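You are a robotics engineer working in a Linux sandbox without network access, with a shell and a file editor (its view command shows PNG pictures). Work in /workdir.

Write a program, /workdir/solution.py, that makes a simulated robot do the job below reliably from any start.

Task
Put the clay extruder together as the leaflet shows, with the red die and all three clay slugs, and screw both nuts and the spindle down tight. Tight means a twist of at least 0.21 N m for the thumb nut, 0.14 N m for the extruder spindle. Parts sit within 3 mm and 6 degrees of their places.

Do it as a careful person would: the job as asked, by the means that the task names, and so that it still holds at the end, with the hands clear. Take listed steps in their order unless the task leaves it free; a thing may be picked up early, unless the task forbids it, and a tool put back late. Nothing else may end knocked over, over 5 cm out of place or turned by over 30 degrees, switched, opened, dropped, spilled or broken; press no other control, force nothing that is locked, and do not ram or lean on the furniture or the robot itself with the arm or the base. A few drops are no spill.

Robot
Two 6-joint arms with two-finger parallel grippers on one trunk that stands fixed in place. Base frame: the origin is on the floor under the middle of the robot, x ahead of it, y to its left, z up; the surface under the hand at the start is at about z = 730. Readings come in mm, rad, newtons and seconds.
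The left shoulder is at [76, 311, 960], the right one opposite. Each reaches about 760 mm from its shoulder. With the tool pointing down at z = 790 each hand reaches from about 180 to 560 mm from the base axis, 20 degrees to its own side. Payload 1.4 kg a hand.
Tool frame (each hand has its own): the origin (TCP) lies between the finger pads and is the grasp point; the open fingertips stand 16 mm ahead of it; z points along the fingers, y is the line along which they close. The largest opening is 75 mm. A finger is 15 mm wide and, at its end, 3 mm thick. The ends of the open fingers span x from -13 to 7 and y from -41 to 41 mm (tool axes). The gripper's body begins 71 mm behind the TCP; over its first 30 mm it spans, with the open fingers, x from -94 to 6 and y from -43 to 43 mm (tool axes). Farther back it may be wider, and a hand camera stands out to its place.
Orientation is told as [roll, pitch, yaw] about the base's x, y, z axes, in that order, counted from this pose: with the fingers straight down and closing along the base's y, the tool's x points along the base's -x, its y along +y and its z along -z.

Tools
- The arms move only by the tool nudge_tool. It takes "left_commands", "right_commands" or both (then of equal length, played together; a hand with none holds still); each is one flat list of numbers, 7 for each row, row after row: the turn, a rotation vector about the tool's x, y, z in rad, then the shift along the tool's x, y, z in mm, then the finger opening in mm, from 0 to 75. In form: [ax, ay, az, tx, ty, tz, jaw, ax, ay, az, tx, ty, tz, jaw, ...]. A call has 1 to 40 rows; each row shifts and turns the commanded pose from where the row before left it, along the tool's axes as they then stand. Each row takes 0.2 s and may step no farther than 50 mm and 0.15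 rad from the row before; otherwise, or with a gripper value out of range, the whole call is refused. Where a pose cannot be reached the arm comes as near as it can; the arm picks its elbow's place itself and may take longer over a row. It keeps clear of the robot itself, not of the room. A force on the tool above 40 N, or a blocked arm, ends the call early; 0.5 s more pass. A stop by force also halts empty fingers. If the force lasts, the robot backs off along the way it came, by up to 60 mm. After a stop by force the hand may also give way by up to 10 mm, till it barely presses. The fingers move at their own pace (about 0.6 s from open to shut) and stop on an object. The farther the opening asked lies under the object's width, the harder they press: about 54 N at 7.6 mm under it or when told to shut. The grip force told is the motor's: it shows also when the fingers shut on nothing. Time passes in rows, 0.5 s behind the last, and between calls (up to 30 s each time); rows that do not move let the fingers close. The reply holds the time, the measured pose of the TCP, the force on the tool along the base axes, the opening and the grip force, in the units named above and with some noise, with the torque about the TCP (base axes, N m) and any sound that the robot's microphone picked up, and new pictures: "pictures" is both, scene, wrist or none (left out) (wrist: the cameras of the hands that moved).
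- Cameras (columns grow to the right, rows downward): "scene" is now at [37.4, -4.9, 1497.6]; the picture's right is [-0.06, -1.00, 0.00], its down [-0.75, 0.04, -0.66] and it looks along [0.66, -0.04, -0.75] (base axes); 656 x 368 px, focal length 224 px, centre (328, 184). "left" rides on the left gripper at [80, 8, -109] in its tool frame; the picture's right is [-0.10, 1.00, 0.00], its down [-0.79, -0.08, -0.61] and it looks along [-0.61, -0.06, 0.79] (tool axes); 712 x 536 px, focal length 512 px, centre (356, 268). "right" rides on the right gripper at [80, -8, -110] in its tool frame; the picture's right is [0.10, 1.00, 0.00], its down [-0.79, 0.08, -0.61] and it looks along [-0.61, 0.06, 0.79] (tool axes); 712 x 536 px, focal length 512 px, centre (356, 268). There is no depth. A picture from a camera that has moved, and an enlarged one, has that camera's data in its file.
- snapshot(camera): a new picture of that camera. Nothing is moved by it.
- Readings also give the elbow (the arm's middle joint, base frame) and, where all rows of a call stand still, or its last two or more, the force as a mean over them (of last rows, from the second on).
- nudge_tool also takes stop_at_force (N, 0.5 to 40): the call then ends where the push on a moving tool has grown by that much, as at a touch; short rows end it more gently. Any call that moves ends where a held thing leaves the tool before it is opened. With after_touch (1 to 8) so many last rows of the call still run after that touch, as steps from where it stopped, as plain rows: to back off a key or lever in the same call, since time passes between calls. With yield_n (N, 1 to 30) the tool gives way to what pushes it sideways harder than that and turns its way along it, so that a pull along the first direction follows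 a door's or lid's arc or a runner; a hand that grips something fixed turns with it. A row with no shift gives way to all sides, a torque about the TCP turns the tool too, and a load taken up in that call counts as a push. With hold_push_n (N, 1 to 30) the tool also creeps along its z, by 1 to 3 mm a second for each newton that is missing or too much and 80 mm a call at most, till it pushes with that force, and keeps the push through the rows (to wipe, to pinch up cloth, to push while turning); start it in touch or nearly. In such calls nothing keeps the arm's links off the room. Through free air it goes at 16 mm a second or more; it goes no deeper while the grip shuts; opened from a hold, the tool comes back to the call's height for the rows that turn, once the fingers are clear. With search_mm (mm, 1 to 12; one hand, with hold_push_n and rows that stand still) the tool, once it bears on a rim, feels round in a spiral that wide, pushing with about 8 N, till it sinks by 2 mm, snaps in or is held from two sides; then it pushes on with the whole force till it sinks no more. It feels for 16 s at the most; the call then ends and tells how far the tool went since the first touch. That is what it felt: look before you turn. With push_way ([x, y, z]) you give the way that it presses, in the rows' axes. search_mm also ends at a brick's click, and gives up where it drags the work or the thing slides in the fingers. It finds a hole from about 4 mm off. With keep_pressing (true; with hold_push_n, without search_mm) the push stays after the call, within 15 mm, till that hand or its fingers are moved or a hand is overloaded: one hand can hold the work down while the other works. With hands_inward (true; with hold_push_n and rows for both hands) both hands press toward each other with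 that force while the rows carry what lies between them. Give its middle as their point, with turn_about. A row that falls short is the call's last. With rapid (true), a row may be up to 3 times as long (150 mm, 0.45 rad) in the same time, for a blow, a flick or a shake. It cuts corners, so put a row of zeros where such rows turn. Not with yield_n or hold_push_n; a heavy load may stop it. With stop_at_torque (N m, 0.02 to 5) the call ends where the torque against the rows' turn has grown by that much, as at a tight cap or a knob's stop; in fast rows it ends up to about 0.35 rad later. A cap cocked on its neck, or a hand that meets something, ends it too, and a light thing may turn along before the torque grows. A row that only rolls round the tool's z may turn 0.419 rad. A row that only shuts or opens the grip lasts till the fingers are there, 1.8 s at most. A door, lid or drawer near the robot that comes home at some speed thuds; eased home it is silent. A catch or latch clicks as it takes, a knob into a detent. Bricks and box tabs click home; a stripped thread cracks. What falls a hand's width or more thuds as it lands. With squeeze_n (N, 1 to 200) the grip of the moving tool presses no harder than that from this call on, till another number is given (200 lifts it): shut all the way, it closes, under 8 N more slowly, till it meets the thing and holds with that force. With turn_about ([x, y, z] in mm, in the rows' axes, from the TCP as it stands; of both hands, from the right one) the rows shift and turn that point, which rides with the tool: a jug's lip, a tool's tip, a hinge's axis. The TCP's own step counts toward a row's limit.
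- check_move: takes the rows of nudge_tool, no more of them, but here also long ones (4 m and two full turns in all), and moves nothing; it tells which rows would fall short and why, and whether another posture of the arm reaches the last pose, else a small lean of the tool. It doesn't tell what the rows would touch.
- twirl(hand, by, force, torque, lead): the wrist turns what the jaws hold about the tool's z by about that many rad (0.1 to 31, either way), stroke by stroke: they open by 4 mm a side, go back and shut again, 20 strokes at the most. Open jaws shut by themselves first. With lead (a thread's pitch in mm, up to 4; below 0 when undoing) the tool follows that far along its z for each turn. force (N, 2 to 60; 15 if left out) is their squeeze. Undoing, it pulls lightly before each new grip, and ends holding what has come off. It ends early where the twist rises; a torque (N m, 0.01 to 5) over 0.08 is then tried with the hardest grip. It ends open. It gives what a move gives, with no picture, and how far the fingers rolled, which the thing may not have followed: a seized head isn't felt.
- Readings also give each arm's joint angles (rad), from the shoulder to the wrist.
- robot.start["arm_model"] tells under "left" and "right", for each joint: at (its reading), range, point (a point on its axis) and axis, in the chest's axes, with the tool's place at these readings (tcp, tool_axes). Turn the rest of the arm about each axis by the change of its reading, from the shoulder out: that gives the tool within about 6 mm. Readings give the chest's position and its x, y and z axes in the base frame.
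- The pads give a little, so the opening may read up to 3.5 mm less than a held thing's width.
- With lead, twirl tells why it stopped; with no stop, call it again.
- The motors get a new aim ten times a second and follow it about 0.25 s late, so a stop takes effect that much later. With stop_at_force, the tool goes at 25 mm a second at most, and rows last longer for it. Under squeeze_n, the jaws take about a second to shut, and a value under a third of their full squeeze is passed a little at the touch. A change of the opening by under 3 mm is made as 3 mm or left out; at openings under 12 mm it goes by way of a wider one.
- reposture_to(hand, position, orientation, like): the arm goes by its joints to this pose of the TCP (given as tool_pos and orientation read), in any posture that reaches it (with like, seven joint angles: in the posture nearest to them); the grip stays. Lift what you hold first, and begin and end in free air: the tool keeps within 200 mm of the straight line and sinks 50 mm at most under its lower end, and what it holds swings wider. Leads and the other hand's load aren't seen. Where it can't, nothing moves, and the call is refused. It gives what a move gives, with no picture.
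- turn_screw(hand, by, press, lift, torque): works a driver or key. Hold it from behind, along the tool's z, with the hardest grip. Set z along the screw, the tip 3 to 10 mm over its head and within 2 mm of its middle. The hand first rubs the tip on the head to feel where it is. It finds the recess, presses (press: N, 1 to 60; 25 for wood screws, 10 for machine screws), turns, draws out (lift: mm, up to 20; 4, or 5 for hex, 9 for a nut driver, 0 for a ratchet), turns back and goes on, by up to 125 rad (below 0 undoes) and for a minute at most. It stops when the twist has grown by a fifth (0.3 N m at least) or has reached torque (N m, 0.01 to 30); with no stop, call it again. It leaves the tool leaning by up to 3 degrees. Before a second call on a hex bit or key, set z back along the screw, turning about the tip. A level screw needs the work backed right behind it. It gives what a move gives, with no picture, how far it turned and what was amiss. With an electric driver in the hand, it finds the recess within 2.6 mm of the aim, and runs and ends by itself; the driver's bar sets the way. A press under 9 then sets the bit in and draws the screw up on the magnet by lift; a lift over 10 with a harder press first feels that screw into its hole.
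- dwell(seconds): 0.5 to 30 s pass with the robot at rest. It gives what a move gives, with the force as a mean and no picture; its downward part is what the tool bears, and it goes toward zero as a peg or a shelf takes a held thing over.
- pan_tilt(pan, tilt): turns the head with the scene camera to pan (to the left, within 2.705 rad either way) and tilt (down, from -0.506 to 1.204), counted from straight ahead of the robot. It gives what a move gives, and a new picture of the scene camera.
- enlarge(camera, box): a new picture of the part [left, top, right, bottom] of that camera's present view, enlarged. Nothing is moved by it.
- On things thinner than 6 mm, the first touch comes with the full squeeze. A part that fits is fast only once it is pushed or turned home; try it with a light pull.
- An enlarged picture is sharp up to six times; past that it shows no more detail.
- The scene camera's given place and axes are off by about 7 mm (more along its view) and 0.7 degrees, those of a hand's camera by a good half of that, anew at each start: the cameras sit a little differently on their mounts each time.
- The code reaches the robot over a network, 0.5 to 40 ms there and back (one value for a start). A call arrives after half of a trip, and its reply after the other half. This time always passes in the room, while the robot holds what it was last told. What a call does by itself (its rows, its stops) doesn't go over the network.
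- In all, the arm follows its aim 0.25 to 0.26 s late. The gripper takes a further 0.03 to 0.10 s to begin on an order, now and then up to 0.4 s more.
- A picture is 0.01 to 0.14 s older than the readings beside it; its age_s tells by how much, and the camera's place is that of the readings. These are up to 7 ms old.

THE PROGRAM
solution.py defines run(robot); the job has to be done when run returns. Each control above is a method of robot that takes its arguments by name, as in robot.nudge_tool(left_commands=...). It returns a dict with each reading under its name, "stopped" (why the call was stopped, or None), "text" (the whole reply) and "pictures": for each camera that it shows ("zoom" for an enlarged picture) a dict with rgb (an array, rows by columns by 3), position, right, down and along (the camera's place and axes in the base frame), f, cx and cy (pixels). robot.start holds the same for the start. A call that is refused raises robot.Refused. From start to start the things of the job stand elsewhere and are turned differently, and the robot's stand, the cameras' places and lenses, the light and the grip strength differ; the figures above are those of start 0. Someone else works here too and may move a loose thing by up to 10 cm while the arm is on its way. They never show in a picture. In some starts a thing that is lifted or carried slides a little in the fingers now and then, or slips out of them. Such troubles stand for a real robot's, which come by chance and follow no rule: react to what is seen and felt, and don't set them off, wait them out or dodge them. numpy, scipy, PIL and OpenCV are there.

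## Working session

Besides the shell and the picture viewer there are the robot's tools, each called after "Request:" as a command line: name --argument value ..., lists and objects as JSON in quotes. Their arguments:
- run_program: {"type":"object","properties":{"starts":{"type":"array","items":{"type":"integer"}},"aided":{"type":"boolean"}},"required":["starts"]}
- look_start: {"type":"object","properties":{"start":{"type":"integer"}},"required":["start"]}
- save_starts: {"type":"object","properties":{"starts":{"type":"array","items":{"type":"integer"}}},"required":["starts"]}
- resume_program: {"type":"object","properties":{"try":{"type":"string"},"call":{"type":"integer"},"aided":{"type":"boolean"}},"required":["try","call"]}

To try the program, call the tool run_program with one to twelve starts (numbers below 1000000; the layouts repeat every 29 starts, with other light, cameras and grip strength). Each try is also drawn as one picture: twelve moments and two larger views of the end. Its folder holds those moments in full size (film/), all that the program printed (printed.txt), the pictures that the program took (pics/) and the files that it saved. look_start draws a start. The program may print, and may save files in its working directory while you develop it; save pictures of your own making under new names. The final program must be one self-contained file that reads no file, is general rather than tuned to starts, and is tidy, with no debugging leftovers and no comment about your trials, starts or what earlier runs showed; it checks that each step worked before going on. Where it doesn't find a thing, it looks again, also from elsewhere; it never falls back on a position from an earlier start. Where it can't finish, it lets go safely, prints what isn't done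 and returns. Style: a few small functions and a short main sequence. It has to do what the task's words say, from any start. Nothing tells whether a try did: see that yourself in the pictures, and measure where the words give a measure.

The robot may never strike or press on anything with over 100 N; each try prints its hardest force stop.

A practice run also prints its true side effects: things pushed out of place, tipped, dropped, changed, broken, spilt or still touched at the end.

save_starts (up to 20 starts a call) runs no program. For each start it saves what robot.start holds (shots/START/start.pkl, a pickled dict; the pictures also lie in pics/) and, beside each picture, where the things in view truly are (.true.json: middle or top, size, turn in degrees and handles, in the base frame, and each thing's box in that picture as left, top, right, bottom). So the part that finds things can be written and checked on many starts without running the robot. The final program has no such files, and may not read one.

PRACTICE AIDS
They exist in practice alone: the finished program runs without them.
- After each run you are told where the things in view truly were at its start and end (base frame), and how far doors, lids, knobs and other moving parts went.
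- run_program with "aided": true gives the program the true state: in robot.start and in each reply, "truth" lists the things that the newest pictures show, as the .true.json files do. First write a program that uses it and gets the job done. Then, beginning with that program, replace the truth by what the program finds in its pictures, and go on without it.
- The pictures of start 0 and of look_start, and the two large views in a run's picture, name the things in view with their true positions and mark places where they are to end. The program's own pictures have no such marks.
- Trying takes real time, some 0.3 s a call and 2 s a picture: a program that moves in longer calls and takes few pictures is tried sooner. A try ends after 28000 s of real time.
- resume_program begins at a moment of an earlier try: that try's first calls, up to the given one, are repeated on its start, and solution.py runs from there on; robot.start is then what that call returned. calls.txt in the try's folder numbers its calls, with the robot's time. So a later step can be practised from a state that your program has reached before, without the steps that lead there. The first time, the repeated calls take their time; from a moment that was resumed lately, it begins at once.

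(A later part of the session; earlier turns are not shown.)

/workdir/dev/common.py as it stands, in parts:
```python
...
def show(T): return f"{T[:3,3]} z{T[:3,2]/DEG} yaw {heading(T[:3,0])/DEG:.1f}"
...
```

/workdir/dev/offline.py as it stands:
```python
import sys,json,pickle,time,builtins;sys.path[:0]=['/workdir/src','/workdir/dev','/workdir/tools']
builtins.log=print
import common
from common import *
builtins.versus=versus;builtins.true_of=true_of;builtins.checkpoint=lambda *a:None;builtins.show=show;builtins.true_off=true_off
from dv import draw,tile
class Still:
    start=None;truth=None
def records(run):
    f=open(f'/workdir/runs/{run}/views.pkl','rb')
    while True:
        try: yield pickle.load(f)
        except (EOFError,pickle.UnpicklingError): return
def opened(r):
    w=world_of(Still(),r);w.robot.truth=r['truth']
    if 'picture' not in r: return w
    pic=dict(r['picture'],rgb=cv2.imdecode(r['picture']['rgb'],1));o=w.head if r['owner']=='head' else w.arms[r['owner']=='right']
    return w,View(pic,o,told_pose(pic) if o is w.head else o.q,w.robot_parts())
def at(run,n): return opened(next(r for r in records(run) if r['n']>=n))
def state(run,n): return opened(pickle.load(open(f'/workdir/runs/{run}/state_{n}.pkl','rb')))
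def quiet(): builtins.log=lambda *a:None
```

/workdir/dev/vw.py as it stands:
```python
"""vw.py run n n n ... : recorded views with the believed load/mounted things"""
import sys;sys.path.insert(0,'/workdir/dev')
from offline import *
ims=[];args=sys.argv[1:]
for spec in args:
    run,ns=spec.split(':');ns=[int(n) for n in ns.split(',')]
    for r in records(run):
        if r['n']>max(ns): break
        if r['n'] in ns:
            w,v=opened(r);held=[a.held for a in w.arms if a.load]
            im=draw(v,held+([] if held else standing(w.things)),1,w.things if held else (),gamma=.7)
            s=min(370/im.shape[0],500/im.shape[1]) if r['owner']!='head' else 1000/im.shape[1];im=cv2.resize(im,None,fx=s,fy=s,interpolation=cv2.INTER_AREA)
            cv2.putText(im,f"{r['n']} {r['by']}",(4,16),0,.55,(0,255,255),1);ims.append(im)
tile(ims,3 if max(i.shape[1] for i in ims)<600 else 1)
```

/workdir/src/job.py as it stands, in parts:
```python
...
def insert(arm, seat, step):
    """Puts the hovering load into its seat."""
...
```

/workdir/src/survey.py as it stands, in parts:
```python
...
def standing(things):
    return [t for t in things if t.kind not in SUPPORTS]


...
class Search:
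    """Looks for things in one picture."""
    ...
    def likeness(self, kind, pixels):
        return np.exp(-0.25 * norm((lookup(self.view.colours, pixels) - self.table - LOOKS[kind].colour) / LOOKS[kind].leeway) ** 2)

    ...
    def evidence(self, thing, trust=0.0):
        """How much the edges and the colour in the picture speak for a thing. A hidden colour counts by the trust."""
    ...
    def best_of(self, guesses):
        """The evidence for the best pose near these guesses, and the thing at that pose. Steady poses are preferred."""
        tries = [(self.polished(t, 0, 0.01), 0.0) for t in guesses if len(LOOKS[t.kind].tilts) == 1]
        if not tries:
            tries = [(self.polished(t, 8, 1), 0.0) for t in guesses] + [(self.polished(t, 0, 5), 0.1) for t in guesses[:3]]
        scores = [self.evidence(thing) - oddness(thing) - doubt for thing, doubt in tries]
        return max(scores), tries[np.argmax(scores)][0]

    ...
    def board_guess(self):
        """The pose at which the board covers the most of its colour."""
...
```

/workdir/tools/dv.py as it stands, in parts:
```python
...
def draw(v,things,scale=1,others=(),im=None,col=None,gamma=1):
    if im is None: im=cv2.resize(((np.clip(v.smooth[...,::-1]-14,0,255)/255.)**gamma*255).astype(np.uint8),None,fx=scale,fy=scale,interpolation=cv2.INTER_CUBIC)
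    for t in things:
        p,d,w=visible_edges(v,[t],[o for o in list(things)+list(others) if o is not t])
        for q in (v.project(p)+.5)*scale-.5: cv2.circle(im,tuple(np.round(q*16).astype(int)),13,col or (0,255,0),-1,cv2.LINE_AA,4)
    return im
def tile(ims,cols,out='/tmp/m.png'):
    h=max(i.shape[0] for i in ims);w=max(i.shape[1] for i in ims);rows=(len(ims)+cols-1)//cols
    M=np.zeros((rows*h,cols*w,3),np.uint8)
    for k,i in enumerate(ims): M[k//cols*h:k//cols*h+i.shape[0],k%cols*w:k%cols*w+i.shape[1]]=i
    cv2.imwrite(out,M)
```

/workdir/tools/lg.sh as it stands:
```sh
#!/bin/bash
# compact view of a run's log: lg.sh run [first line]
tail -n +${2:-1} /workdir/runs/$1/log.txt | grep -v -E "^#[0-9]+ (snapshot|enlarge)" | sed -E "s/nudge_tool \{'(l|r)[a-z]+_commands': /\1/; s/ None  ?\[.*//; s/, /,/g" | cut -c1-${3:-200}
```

View /tmp/m.png

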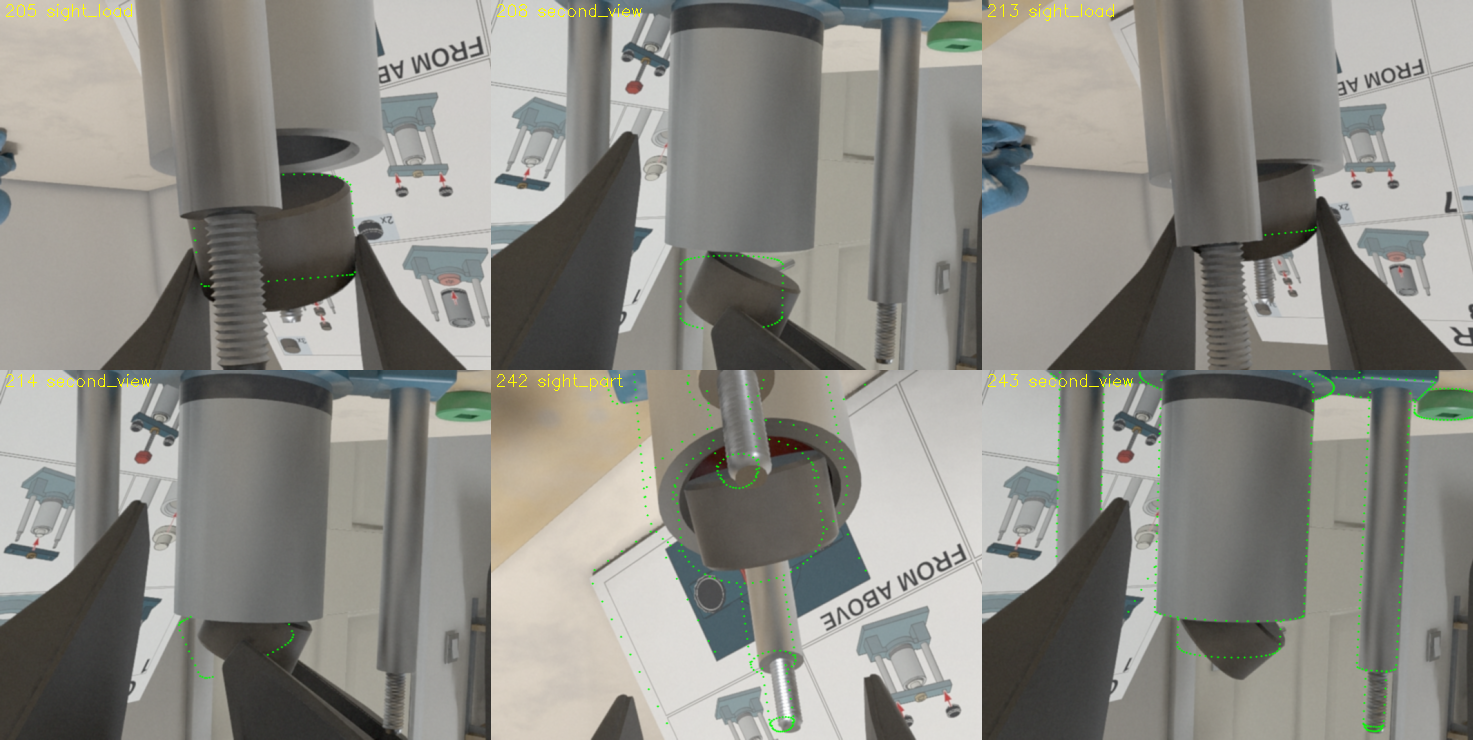

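```bash
cd /workdir; grep -h -B3 "held thing left" runs/03[34]*/log.txt runs/02[0-8]*/log.txt | grep -E "^#" | sed -E "s/nudge_tool \{'(l|r)[a-z]+_commands': /\1/" | cut -c1-150 | head -24; echo; tools/lg.sh 034_start25 1 150 | head -12; echo; tools/lg.sh 034_start18 1 150 | grep -n -E "piston|TROUBLE" | head -50
```

```text
#217 l4} t=302.8 [462.6, 51.4, 777.2] F[-1.6, 0.7, -0.1] M[0.05, 0.0, 0.01] o=51.8 g=0.1 None  [1.2s]
#218 l1, 'squeeze_n': 6} t=305.1 [463.2, 51.5, 777.8] F[0.0, -0.2, 0.5] M[0.0, -0.01, 0.03] o=37.0 g=6.9 None  [3.9s]
#219 l6} t=306.8 [463.1, 50.4, 806.6] F[-0.5, -0.3, 0.6] M[-0.02, 0.0, 0.01] o=26.9 g=0.0 stopped in row 6 (left hand): the held thing left the tool; 
#245 l1} t=333.6 [462.2, 53.0, 777.1] F[0.5, 0.2, 0.0] M[0.01, -0.02, -0.03] o=51.8 g=0.1 None  [1.1s]
#246 l1, 'squeeze_n': 6} t=335.3 [462.2, 53.2, 777.0] F[-1.5, -0.6, 0.0] M[-0.01, -0.02, 0.03] o=37.0 g=7.2 None  [4.8s]
#247 l6} t=338.4 [461.7, 53.2, 807.2] F[-0.1, 0.1, -0.2] M[-0.01, -0.02, -0.06] o=9.5 g=0.1 stopped in row 6 (left hand): the held thing left the tool
#123 r21} t=199.8 [491.0, 136.7, 918.4] F[0.8, 0.0, 0.4] M[0.03, 0.06, 0.04] o=0.0 g=0.0 stopped in row 5 (right hand): the held thing left the tool; 

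#1 pan_tilt {'pan': 0,'tilt': 0.95} t=1.1 [309.2,-126.1,984.3] F[-0.5,0.2,-0.2] M[0.03,0.06,-0.01] o=75.2 g=0.1
#2 l12} t=4.0 [269.8,425.7,999.1] F[-0.5,-0.4,-0.8] M[-0.01,0.0,0.01] o=75.2 g=0.0
#3 r13} t=7.2 [269.1,-425.7,1000.5] F[-0.1,-0.8,-0.4] M[0.0,0.04,0.02] o=75.2 g=0.0
  seed board [ 468. -108.  758.] 0.15 [483.85  27.72 736.  ] 0
  seed board [472. 168. 758.] 0.15 [483.85  27.72 736.  ] 0
  seed board [ 376. -596.  758.] 0.15 [483.85  27.72 736.  ] 0
  seed board [ 548. -372.  758.] 0.15 [483.85  27.72 736.  ] 0
  seed board [ 896. -600.  758.] 0.15 [483.85  27.72 736.  ] 0
  seed board [696. 596. 758.] 0.15 [483.85  27.72 736.  ] 0
  seed board [ 468. -108.  758.] 0.15 [483.85  27.72 736.  ] 0
  seed board [472. 168. 758.] 0.15 [483.85  27.72 736.  ] 0
  seed board [ 376. -596.  758.] 0.15 [483.85  27.72 736.  ] 0

20:  seed piston [700.  76. 758.] 0.12 [714.72  72.25 751.51] 48
21:  seed piston [704.  56. 758.] 0.12 [714.87  72.23 751.6 ] 49
22:  seed piston [696.  96. 758.] 0.1 [714.26  76.24 751.68] 50
23:  seed piston [680. 148. 758.] 0.04 [705.81 158.92 741.53] 0
24:  seed piston [688. 116. 758.] 0.0 [716.91 136.56 741.52] 0
25:  seed piston [708.  36. 758.] 0.02 [720.76  57.95 751.16] 45
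93:  seed piston [692.  80. 758.] 0.09 [711.13  61.83 751.53] 49
94:  seed piston [696.  60. 758.] 0.09 [711.29  61.13 751.53] 48
95:  seed piston [688. 100. 758.] 0.07 [703.73  82.77 751.49] 48
96:  seed piston [704.  40. 758.] 0.09 [711.2   61.53 751.55] 49
97:  seed piston [672. 152. 758.] 0.03 [698.02 158.52 741.54] 0
98:  seed piston [736. -96. 758.] 0.17 [ 756.43 -110.65  751.52] 48
114:  follow piston 0.93 0.29 [-0.04  0.29]
130:  follow piston 0.93 0.3 [ 0.05 -0.21]
150:  follow piston 0.94 0.3 [-0.02  0.05]
191:  follow piston 0.94 0.27 [ 0.01 -0.05]
207:  follow piston 0.88 0.26 [-0.07  0.4 ]
230:  follow piston 0.82 0.25 [ 0.03 -0.21]
276:  follow piston 0.88 0.27 [ 0.03 -0.06]
291:  follow piston 0.88 0.27 [-0.01  0.02]
309:  follow piston 0.77 0.22 [-0.05 -0.05]
356:  follow piston 0.88 0.27 [ 0.05 -0.07]
371:  follow piston 0.88 0.27 [-0.01  0.17]
386:  follow piston 0.88 0.27 [ 0.   -0.05]
400:  follow piston 0.88 0.27 [-0.    0.08]
418:  follow piston 0.46 0.1 [-0.07 -0.33]
466:  follow piston 0.88 0.26 [0.15 0.02]
480:  follow piston 0.88 0.27 [-0.07  0.23]
502:  follow piston 0.88 0.27 [-0.01  0.03]
536:CHECKPOINT piston 318 158
545:  follow piston 0.88 0.26 [0.01 0.06]
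551:  close piston 0.06,0.39,30 0.16,0.51,25 0.23,0.57,23 0.11,0.44,20 0.00,0.35,67 0.05,0.41,72 0.03,0.37,51 0.05,0.40,72 0.01,0.35,36 -0.17,0.32,6
552:  inspected piston [ 753.4 -118.9  753.8] tilt 23 TRUE d[ 182.4 -179.9    0.8] tilt 0
554:TROUBLE no hand can take the piston
564:  follow piston 0.89 -0.04 [-0.81 -0.56]
568:  seed piston [692.  76. 758.] 0.07 [712.47  72.85 751.35] 47
569:  seed piston [696.  56. 758.] 0.09 [711.13  61.85 751.54] 49
570:  seed piston [688.  96. 758.] 0.09 [707.29  76.05 751.51] 48
571:  seed piston [704.  36. 758.] 0.03 [724.43  57.86 741.55] 0
572:  seed piston [676. 140. 758.] 0.03 [697.97 158.53 741.54] 0
573:  seed piston [ 740. -104.  758.] 0.2 [ 759.83 -123.57  751.52] 48
576:  close piston -0.00,0.37,61 -0.05,0.30,21 0.19,0.52,21 -0.02,0.32,46 -0.05,0.30,35 -0.05,0.36,6 -0.00,0.37,74 -0.02,0.40,146 0.15,0.48,23
577:  inspected piston [ 752.2 -120.6  753.4] tilt 21 TRUE d[ 181.2 -181.6    0.4] tilt 0
578:FETCH piston [ 752.2 -120.6  753.4] tilt 21 TRUE d[ 181.2 -181.6    0.4] tilt 0 right 0.46 55.0 pitch 80 roll 0 False
581:  close piston 0.27,0.59,9 0.28,0.60,9 -0.10,0.37,48 -0.05,0.44,68 -0.03,0.50,77 0.18,0.51,12 -0.05,0.42,60 0.19,0.52,12 -0.10,0.40,65 0.21,0.53,11
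588:  seen piston [ 752.1 -126.7  751.3] tilt 9 TRUE d[ 181.1 -187.7   -1.7] tilt 0 shift [-0.08 -6.09 -2.06] [ 6.46 11.57] moved []
590:FETCH piston [ 752.1 -126.7  751.3] tilt 9 TRUE d[ 181.1 -187.7   -1.7] tilt 0 right 0.42 85.0 pitch 70 roll 0 False
594:  close piston 0.27,0.59,7 0.27,0.59,7 0.17,0.50,8 -0.08,0.39,69 -0.08,0.37,58 -0.11,0.36,68 -0.05,0.40,61 0.17,0.49,10 -0.10,0.35,55
603:  seen piston [ 752.2 -132.   750.5] tilt 7 TRUE d[ 181.2 -193.    -2.5] tilt 0 shift [ 0.11 -5.29 -0.86] [5.3  1.97] moved []
611:TROUBLE the fingers didn't close on the piston
```

```bash
cd /workdir; export OMP_NUM_THREADS=1; grep -h -E "^  close" runs/034*/log.txt | python -c "
import sys,collections
d=collections.defaultdict(list)
for l in sys.stdin:
    p=l.split();t=max((tuple(map(float,x.split(','))) for x in p[2:]));d[p[1]].append((t[1],t[0]))
for k,v in d.items(): print(k,' '.join(f'{a:.2f}/{b:.2f}' for a,b in sorted(v)[:16]),len(v))
"; grep -E "^#[0-9]+ (enl|snap)" runs/034_start18/log.txt | sed -n '/#32[0-9]/,/#400/p' | grep -v scene | cut -c1-20 | tr '\n' ';'; python dev/vw.py 034_start25:10 034_start18:325
```

```text
die 0.96/0.66 0.97/0.67 0.97/0.67 0.98/0.67 0.98/0.68 0.98/0.68 0.99/0.51 0.99/0.66 0.99/0.68 0.99/0.68 0.99/0.68 11
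barrel 0.88/0.42 0.88/0.42 0.91/0.43 0.91/0.44 0.91/0.44 0.93/0.45 0.94/0.45 0.97/0.34 0.97/0.36 0.97/0.36 0.98/0.37 0.99/0.38 12
slug 0.88/0.56 0.89/0.59 0.90/0.45 0.90/0.58 0.90/0.59 0.90/0.60 0.91/0.61 0.91/0.61 0.92/0.56 0.92/0.61 0.92/0.62 0.92/0.62 0.92/0.62 0.93/0.48 0.93/0.61 0.93/0.62 39
piston 0.40/0.07 0.47/0.14 0.51/0.17 0.52/0.18 0.52/0.19 0.57/0.23 0.57/0.23 0.59/0.27 0.60/0.28 0.79/0.45 0.84/0.54 0.85/0.49 0.87/0.52 0.88/0.53 0.89/0.59 0.90/0.53 18
yoke 0.90/0.45 0.90/0.54 0.93/0.53 0.94/0.57 0.96/0.56 0.96/0.57 0.96/0.59 0.96/0.62 0.97/0.56 0.97/0.58 0.97/0.58 0.97/0.60 0.98/0.57 0.98/0.57 0.98/0.60 15
nut 0.69/0.32 0.73/0.35 0.73/0.38 0.76/0.37 0.76/0.43 0.77/0.40 0.78/0.40 0.78/0.43 0.79/0.41 0.79/0.44 0.80/0.40 0.80/0.44 0.81/0.45 0.81/0.47 0.82/0.45 0.82/0.52 23
spindle 0.70/0.32 0.82/0.42 0.87/0.50 0.88/0.52 0.91/0.48 5
#330 enlarge right [;#343 enlarge right [;#346 enlarge right [;#357 enlarge right [;#384 enlarge right [;#397 enlarge right [;#410 enlarge right [;
```

View /tmp/m.png

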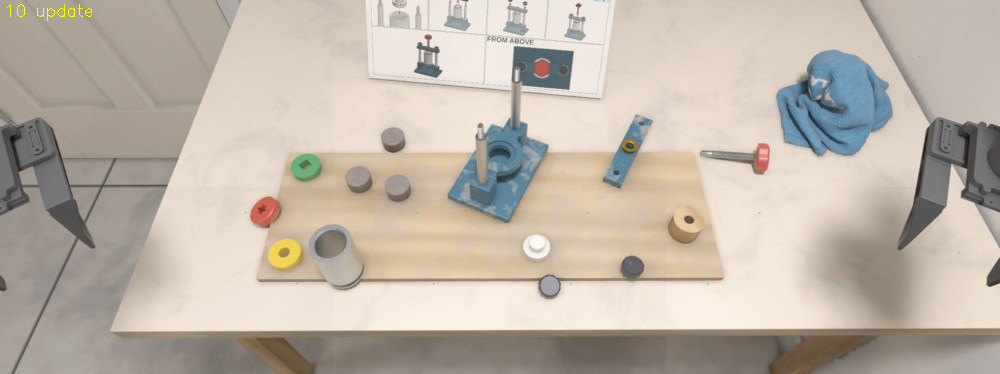

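```bash
cd /workdir; export OMP_NUM_THREADS=1; sed -n '611,975p' runs/034_start18/log.txt | grep -E "TROUBLE|snapshot (left|right)|close|seed" | awk '!/seed/ || $0 ~ / 0\.(1[5-9]|[2-9])/' | cut -c1-100 | head -30; cat > /tmp/a.py <<'E'
import sys;sys.path.insert(0,'/workdir/dev')
from offline import *
w,v=at('034_start25',10);w.things=[t for t in w.things if t.kind!='clutter'];s=Search(w,v);g=s.board_guess();print(show(g.pose),s.table,s.evidence(g))
sc,t=s.best_of([g]);print(sc,show(t.pose))
ims=[draw(v,[g,t],1,(),gamma=1)]
like=s.likeness('board',s.pixels);ims.append(cv2.resize(np.uint8(like[::-1,::-1]*255),(ims[0].shape[1],ims[0].shape[0]))[...,None].repeat(3,2))
for r in records('034_start18'):
    if r['owner']=='head' and r['n']>320: w,v=opened(r);ims.append(draw(v,standing(w.things),1,(),gamma=1));break
tile([cv2.resize(i,(1100,400),interpolation=cv2.INTER_AREA) for i in ims],1)
E
python /tmp/a.py
```

```text
  close slug 0.59,0.95,37 0.43,0.76,26 0.55,0.92,37 0.36,0.68,30 0.06,0.46,14 0.08,0.52,14 0.32,0.65
  close piston 0.06,0.39,30 0.16,0.51,25 0.23,0.57,23 0.11,0.44,20 0.00,0.35,67 0.05,0.41,72 0.03,0.
TROUBLE no hand can take the piston
  seed piston [ 740. -104.  758.] 0.2 [ 759.83 -123.57  751.52] 48
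  close piston -0.00,0.37,61 -0.05,0.30,21 0.19,0.52,21 -0.02,0.32,46 -0.05,0.30,35 -0.05,0.36,6 -0.
  close piston 0.27,0.59,9 0.28,0.60,9 -0.10,0.37,48 -0.05,0.44,68 -0.03,0.50,77 0.18,0.51,12 -0.05,
  close piston 0.27,0.59,7 0.27,0.59,7 0.17,0.50,8 -0.08,0.39,69 -0.08,0.37,58 -0.11,0.36,68 -0.05,0
TROUBLE the fingers didn't close on the piston
  seed piston [ 740. -104.  758.] 0.21 [ 759.87 -123.74  751.52] 48
  close piston 0.08,0.40,37 0.18,0.52,31 0.18,0.52,30 0.15,0.49,30 -0.01,0.42,91 0.03,0.39,73 -0.07,
TROUBLE no hand can take the piston
  seed piston [ 740. -104.  758.] 0.2 [ 759.85 -123.73  751.52] 48
  close piston 0.05,0.37,33 0.12,0.45,29 0.19,0.53,26 0.13,0.46,25 0.23,0.57,26 -0.08,0.26,30 -0.05,
TROUBLE no hand can take the piston
  seed piston [736. -96. 758.] 0.17 [ 756.34 -110.37  751.52] 48
  close piston -0.03,0.33,62 0.17,0.51,20 0.08,0.41,46 0.03,0.40,69 0.10,0.42,23 -0.03,0.37,147 0.15
TROUBLE no hand can take the piston
TROUBLE the piston isn't to be found
[476.  16. 752.] z[ 0.   0.  57.3] yaw 90.0 [5.32 0.27 0.01] 0.2313432105607416
0.155183931277484 [483.85  27.68 730.  ] z[-0.  -0.  57.3] yaw 90.3
```

View /tmp/m.png

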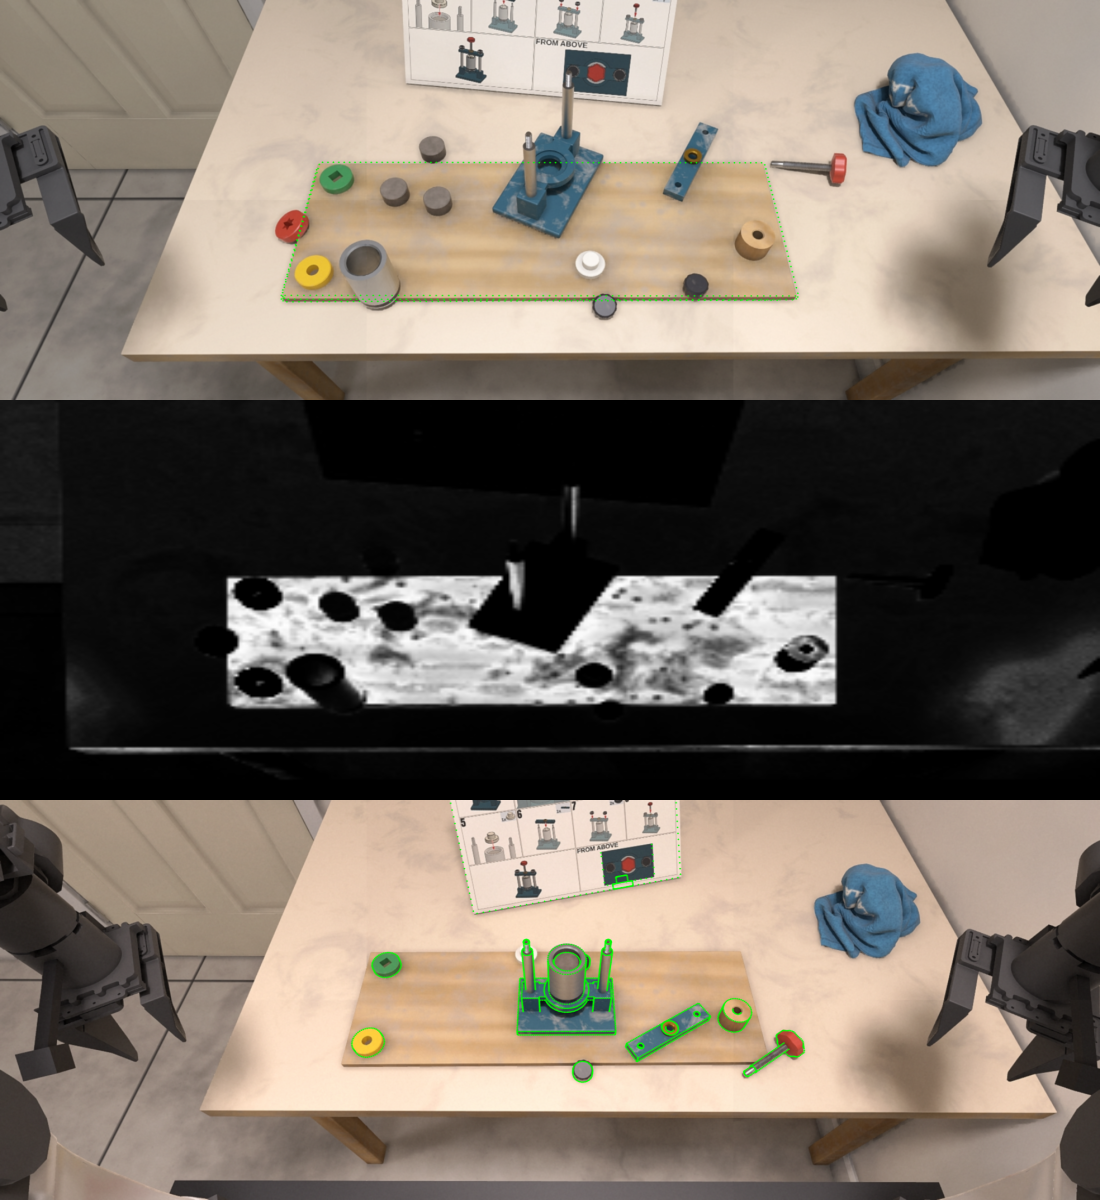

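```bash
cd /workdir; export OMP_NUM_THREADS=1; tools/lg.sh 034_start15 818 190 | grep -E "FETCH|load|TROUBLE" | head -14 | cut -c1-150; echo; tools/lg.sh 034_start15 1335 190 | grep -E "FETCH|load2|TROUBLE" | head -12| cut -c1-150; echo;  tools/lg.sh 034_start7 1604 190 | grep -E "FETCH|load2|TROUBLE|part" | head -22| cut -c1-150; python dev/vw.py 034_start15:664,665,666,667,668,669,670,671,672,673,674,675,676
```

```text
FETCH yoke [ 510.3 -115.1  752. ] tilt 0 TRUE d[ 5.3  0.9 -0. ] tilt 0 right 0.96 55.0 pitch 55 roll 0 False
  load 0.95 [ 0.19  0.04 -0.1  -0.24  0.06  0.03]
  load 0.95 [-0.01 -0.01  0.01  0.03 -0.02  0.  ]
  load 0.95 [ 0.    0.    0.01 -0.    0.    0.02]
  load2 0.77 [ 0.21 -0.11  0.75  0.34  0.42 -0.21] OFF [ 0.79 27.82  0.87] TRUE [ 0.   1.  27.9] yaw -90.0 tilt 1 stand ([420.0,115.0,834.0],-90.0,0)
  load 0.97 [ 0.12 -0.07 -0.08  0.06  1.12 -0.01]
  load2 0.7 [-0.5   1.25  1.15 -0.74 -0.13 -0.05] OFF [ 4.56 24.31  1.19] TRUE [ 0.   4.  23.9] yaw -90.0 tilt 0 stand ([420.0,115.0,834.0],-90.0,0)
  load 0.94 [ 0.02  0.02 -0.03 -0.06  0.    0.02]
  load2 0.7 [-0.69  0.93  1.56 -0.62 -0.13 -0.31] OFF [ 3.9  27.42  1.49] TRUE [-2.   1.  26.9] yaw -90.0 tilt 1 stand ([420.0,115.0,834.0],-90.0,0)
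  load 0.94 [-0.02 -0.    0.01  0.01 -0.02  0.01]
  load2 0.76 [-0.65  1.25  1.65 -0.75  0.08  0.15] OFF [ 1.87 31.26  0.69] TRUE [ 0.  -1.  30.9] yaw -91.0 tilt 1 stand ([420.0,115.0,834.0],-90.0,0)
  load 0.88 [11.01  0.29  5.    0.54  5.87  0.81]
  load2 0.45 [-2.95 -4.37 -1.62 -0.17 -2.73 -0.07] OFF [19.19 17.27  6.42] TRUE [ 6.  15.  24.9] yaw -89.0 tilt 4 stand ([420.0,115.0,834.0],-90.0,0)
  load 0.91 [5.47 0.26 5.68 0.55 3.05 0.22]

FETCH nut [300.3  99.8 743.2] tilt 19 TRUE d[ 3.3 -1.2  1.2] tilt 19 left 0.96 55.0 pitch -20 roll 0 False
  load2 0.69 [-0.05  0.07  0.13  0.15 -0.46  0.06] OFF [ 1.16 10.43  0.89] TRUE [1. 2. 7.] yaw -49.0 tilt 6 stand ([420.0,115.0,834.0],-90.0,0)
  load2 0.67 [ 0.19  0.06 -0.2  -0.04 -0.15 -0.01] OFF [2.49 4.25 1.54] TRUE [-0.  0.  1.] yaw -48.0 tilt 6 stand ([420.0,115.0,834.0],-90.0,0)
  load2 0.68 [-0.19 -0.01  0.23 -0.01  0.16 -0.01] OFF [2.32 9.57 0.54] TRUE [-2.  1.  7.] yaw -49.0 tilt 6 stand ([420.0,115.0,834.0],-90.0,0)
  load2 0.71 [-0.18  0.1   0.28  0.02  0.18  0.01] OFF [2.26 2.89 3.06] TRUE [-0.  0.  0.] yaw -47.0 tilt 0 stand ([420.0,115.0,834.0],-90.0,0)
  load2 0.7 [ 0.05  0.38 -0.24 -0.14  0.31 -0.05] OFF [1.64 4.9  2.51] TRUE [-1.  0.  1.] yaw -47.0 tilt 0 stand ([420.0,115.0,834.0],-90.0,0)
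  load2 0.68 [-1.19 -0.22  1.67 -0.18  0.08 -0.07] OFF [15.73  4.94  3.53] TRUE [-12.  12.   4.] yaw -47.0 tilt 6 stand ([420.0,115.0,834.0],-90.0,0)
  load2 0.71 [-0.07  0.11  0.03  0.01  1.07  0.01] OFF [ 2.59 10.36  0.28] TRUE [-1.  5.  7.] yaw -47.0 tilt 3 stand ([420.0,115.0,834.0],-90.0,0)
  load2 0.73 [-0.65 -0.24  2.94 -0.28  0.06 -0.12] OFF [ 2.24 -0.06  0.5 ] TRUE [-1.  0.  0.] yaw -47.0 tilt 0 stand ([420.0,115.0,834.0],-90.0,0)
  load2 0.73 [-0.07 -0.02  0.01  0.02  0.59  0.01] OFF [1.42 3.75 0.23] TRUE [-0.  0.  1.] yaw -46.0 tilt 0 stand ([420.0,115.0,834.0],-90.0,0)
  load2 0.72 [-0.09 -0.25  2.53 -0.2  -1.14 -0.07] OFF [2.1  0.02 0.98] TRUE [-1.  0.  0.] yaw -45.0 tilt 1 stand ([420.0,115.0,834.0],-90.0,0)
  load2 0.74 [-0.09  0.03  0.08  0.16  0.97  0.07] OFF [1.41 5.77 2.11] TRUE [-1.  1.  2.] yaw -44.0 tilt 7 stand ([420.0,115.0,834.0],-90.0,0)

FETCH spindle [ 433.6 -263.8  744.4] tilt 79 TRUE d[-6.4 -0.8 -0.6] tilt 78 right 0.78 55.0 pitch -50 roll 0 False
  load2 0.63 [ 0.05 -0.01 -0.09 -0.03  0.44  0.01] OFF [ 0.61 22.11  0.65] TRUE [ 1.   0.  16.5] yaw 161.0 tilt 0 stand ([420.0,115.0,834.0],-90.0,0)
  load2 0.67 [ 0.01  0.   -0.   -0.13 -0.18 -0.16] OFF [0.68 5.2  0.07] TRUE [ 1.  -1.  -0.5] yaw 161.0 tilt 0 stand ([420.0,115.0,834.0],-90.0,0)
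  load2 0.64 [-0.1   0.01  0.13  0.01 -0.19 -0.11] OFF [ 0.23 13.71  0.26] TRUE [ 2.  -1.   9.5] yaw 161.0 tilt 0 stand ([420.0,115.0,834.0],-90.0,0)
  load2 0.67 [-0.02  0.02  0.03  0.   -0.48 -0.08] OFF [0.88 5.11 0.24] TRUE [ 1.  -1.  -0.5] yaw 161.0 tilt 0 stand ([420.0,115.0,834.0],-90.0,0)
  load2 0.67 [-0.02  0.01  0.03 -0.02 -0.33 -0.14] OFF [ 0.27 20.83  0.24] TRUE [ 2.  -1.  15.5] yaw 161.0 tilt 0 stand ([420.0,115.0,834.0],-90.0,0)
  load2 0.69 [ 0.05  0.02 -0.04  0.02 -0.61 -0.07] OFF [0.94 5.02 0.25] TRUE [ 1.  -1.  -0.5] yaw 161.0 tilt 0 stand ([420.0,115.0,834.0],-90.0,0)
  load2 0.66 [ 0.03  0.01 -0.04 -0.06 -0.28 -0.15] OFF [ 0.77 16.44  0.19] TRUE [ 2.   0.  11.5] yaw 161.0 tilt 0 stand ([420.0,115.0,834.0],-90.0,0)
  load2 0.68 [ 0.11  0.01 -0.12  0.02 -0.46 -0.01] OFF [0.97 4.92 0.23] TRUE [ 1.  -1.  -0.5] yaw 161.0 tilt 0 stand ([420.0,115.0,834.0],-90.0,0)
  load2 0.66 [ 0.    0.01 -0.01 -0.01 -0.23 -0.08] OFF [ 1.03 15.59  0.22] TRUE [ 1.  -1.  10.5] yaw 161.0 tilt 0 stand ([420.0,115.0,834.0],-90.0,0)
  load2 0.66 [-0.02  0.01  0.09 -0.04 -0.65 -0.16] OFF [0.8  3.25 0.29] TRUE [ 1.  -1.  -0.5] yaw 161.0 tilt 0 stand ([420.0,115.0,834.0],-90.0,0)
TROUBLE the spindle doesn't go into its place
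FETCH spindle [422.2 -52.9 757.4] tilt 79 TRUE d[-7.8  2.1  0.4] tilt 78 left 0.99 55.0 pitch -60 roll 0 False
  load2 0.71 [-0.49 -0.14  0.77 -0.15 -0.18  0.01] OFF [ 3.24 16.96  0.82] TRUE [ 5.   1.  16.5] yaw 159.0 tilt 1 stand ([420.0,115.0,834.0],-90.0,0)
  load2 0.73 [-0.16  0.    0.27 -0.08 -0.04  0.05] OFF [ 3.45 18.42  0.45] TRUE [ 3.   2.  18.5] yaw 159.0 tilt 0 stand ([420.0,115.0,834.0],-90.0,0)
  load2 0.71 [-0.23 -0.02  0.36 -0.05 -0.04  0.02] OFF [ 0.75 19.29  0.44] TRUE [ 2.  -1.  19.5] yaw 159.0 tilt 0 stand ([420.0,115.0,834.0],-90.0,0)
  load2 0.65 [-0.05 -0.01  0.07 -0.04 -0.03  0.01] OFF [0.69 0.46 0.29] TRUE [ 1.  -1.  -0.5] yaw 160.0 tilt 0 stand ([420.0,115.0,834.0],-90.0,0)
  part 0.73 OFF [0.74 0.3  0.46] TRUE [ 1.  -1.  -0.5] yaw 160.0 tilt 0 stand ([420.0,115.0,834.0],-90.0,0)
  part 0.72 OFF [0.56 1.06 0.12] TRUE [ 0. -1.  0.] yaw 161.0 tilt 0 stand ([421.0,115.0,834.0],-90.0,0)
```

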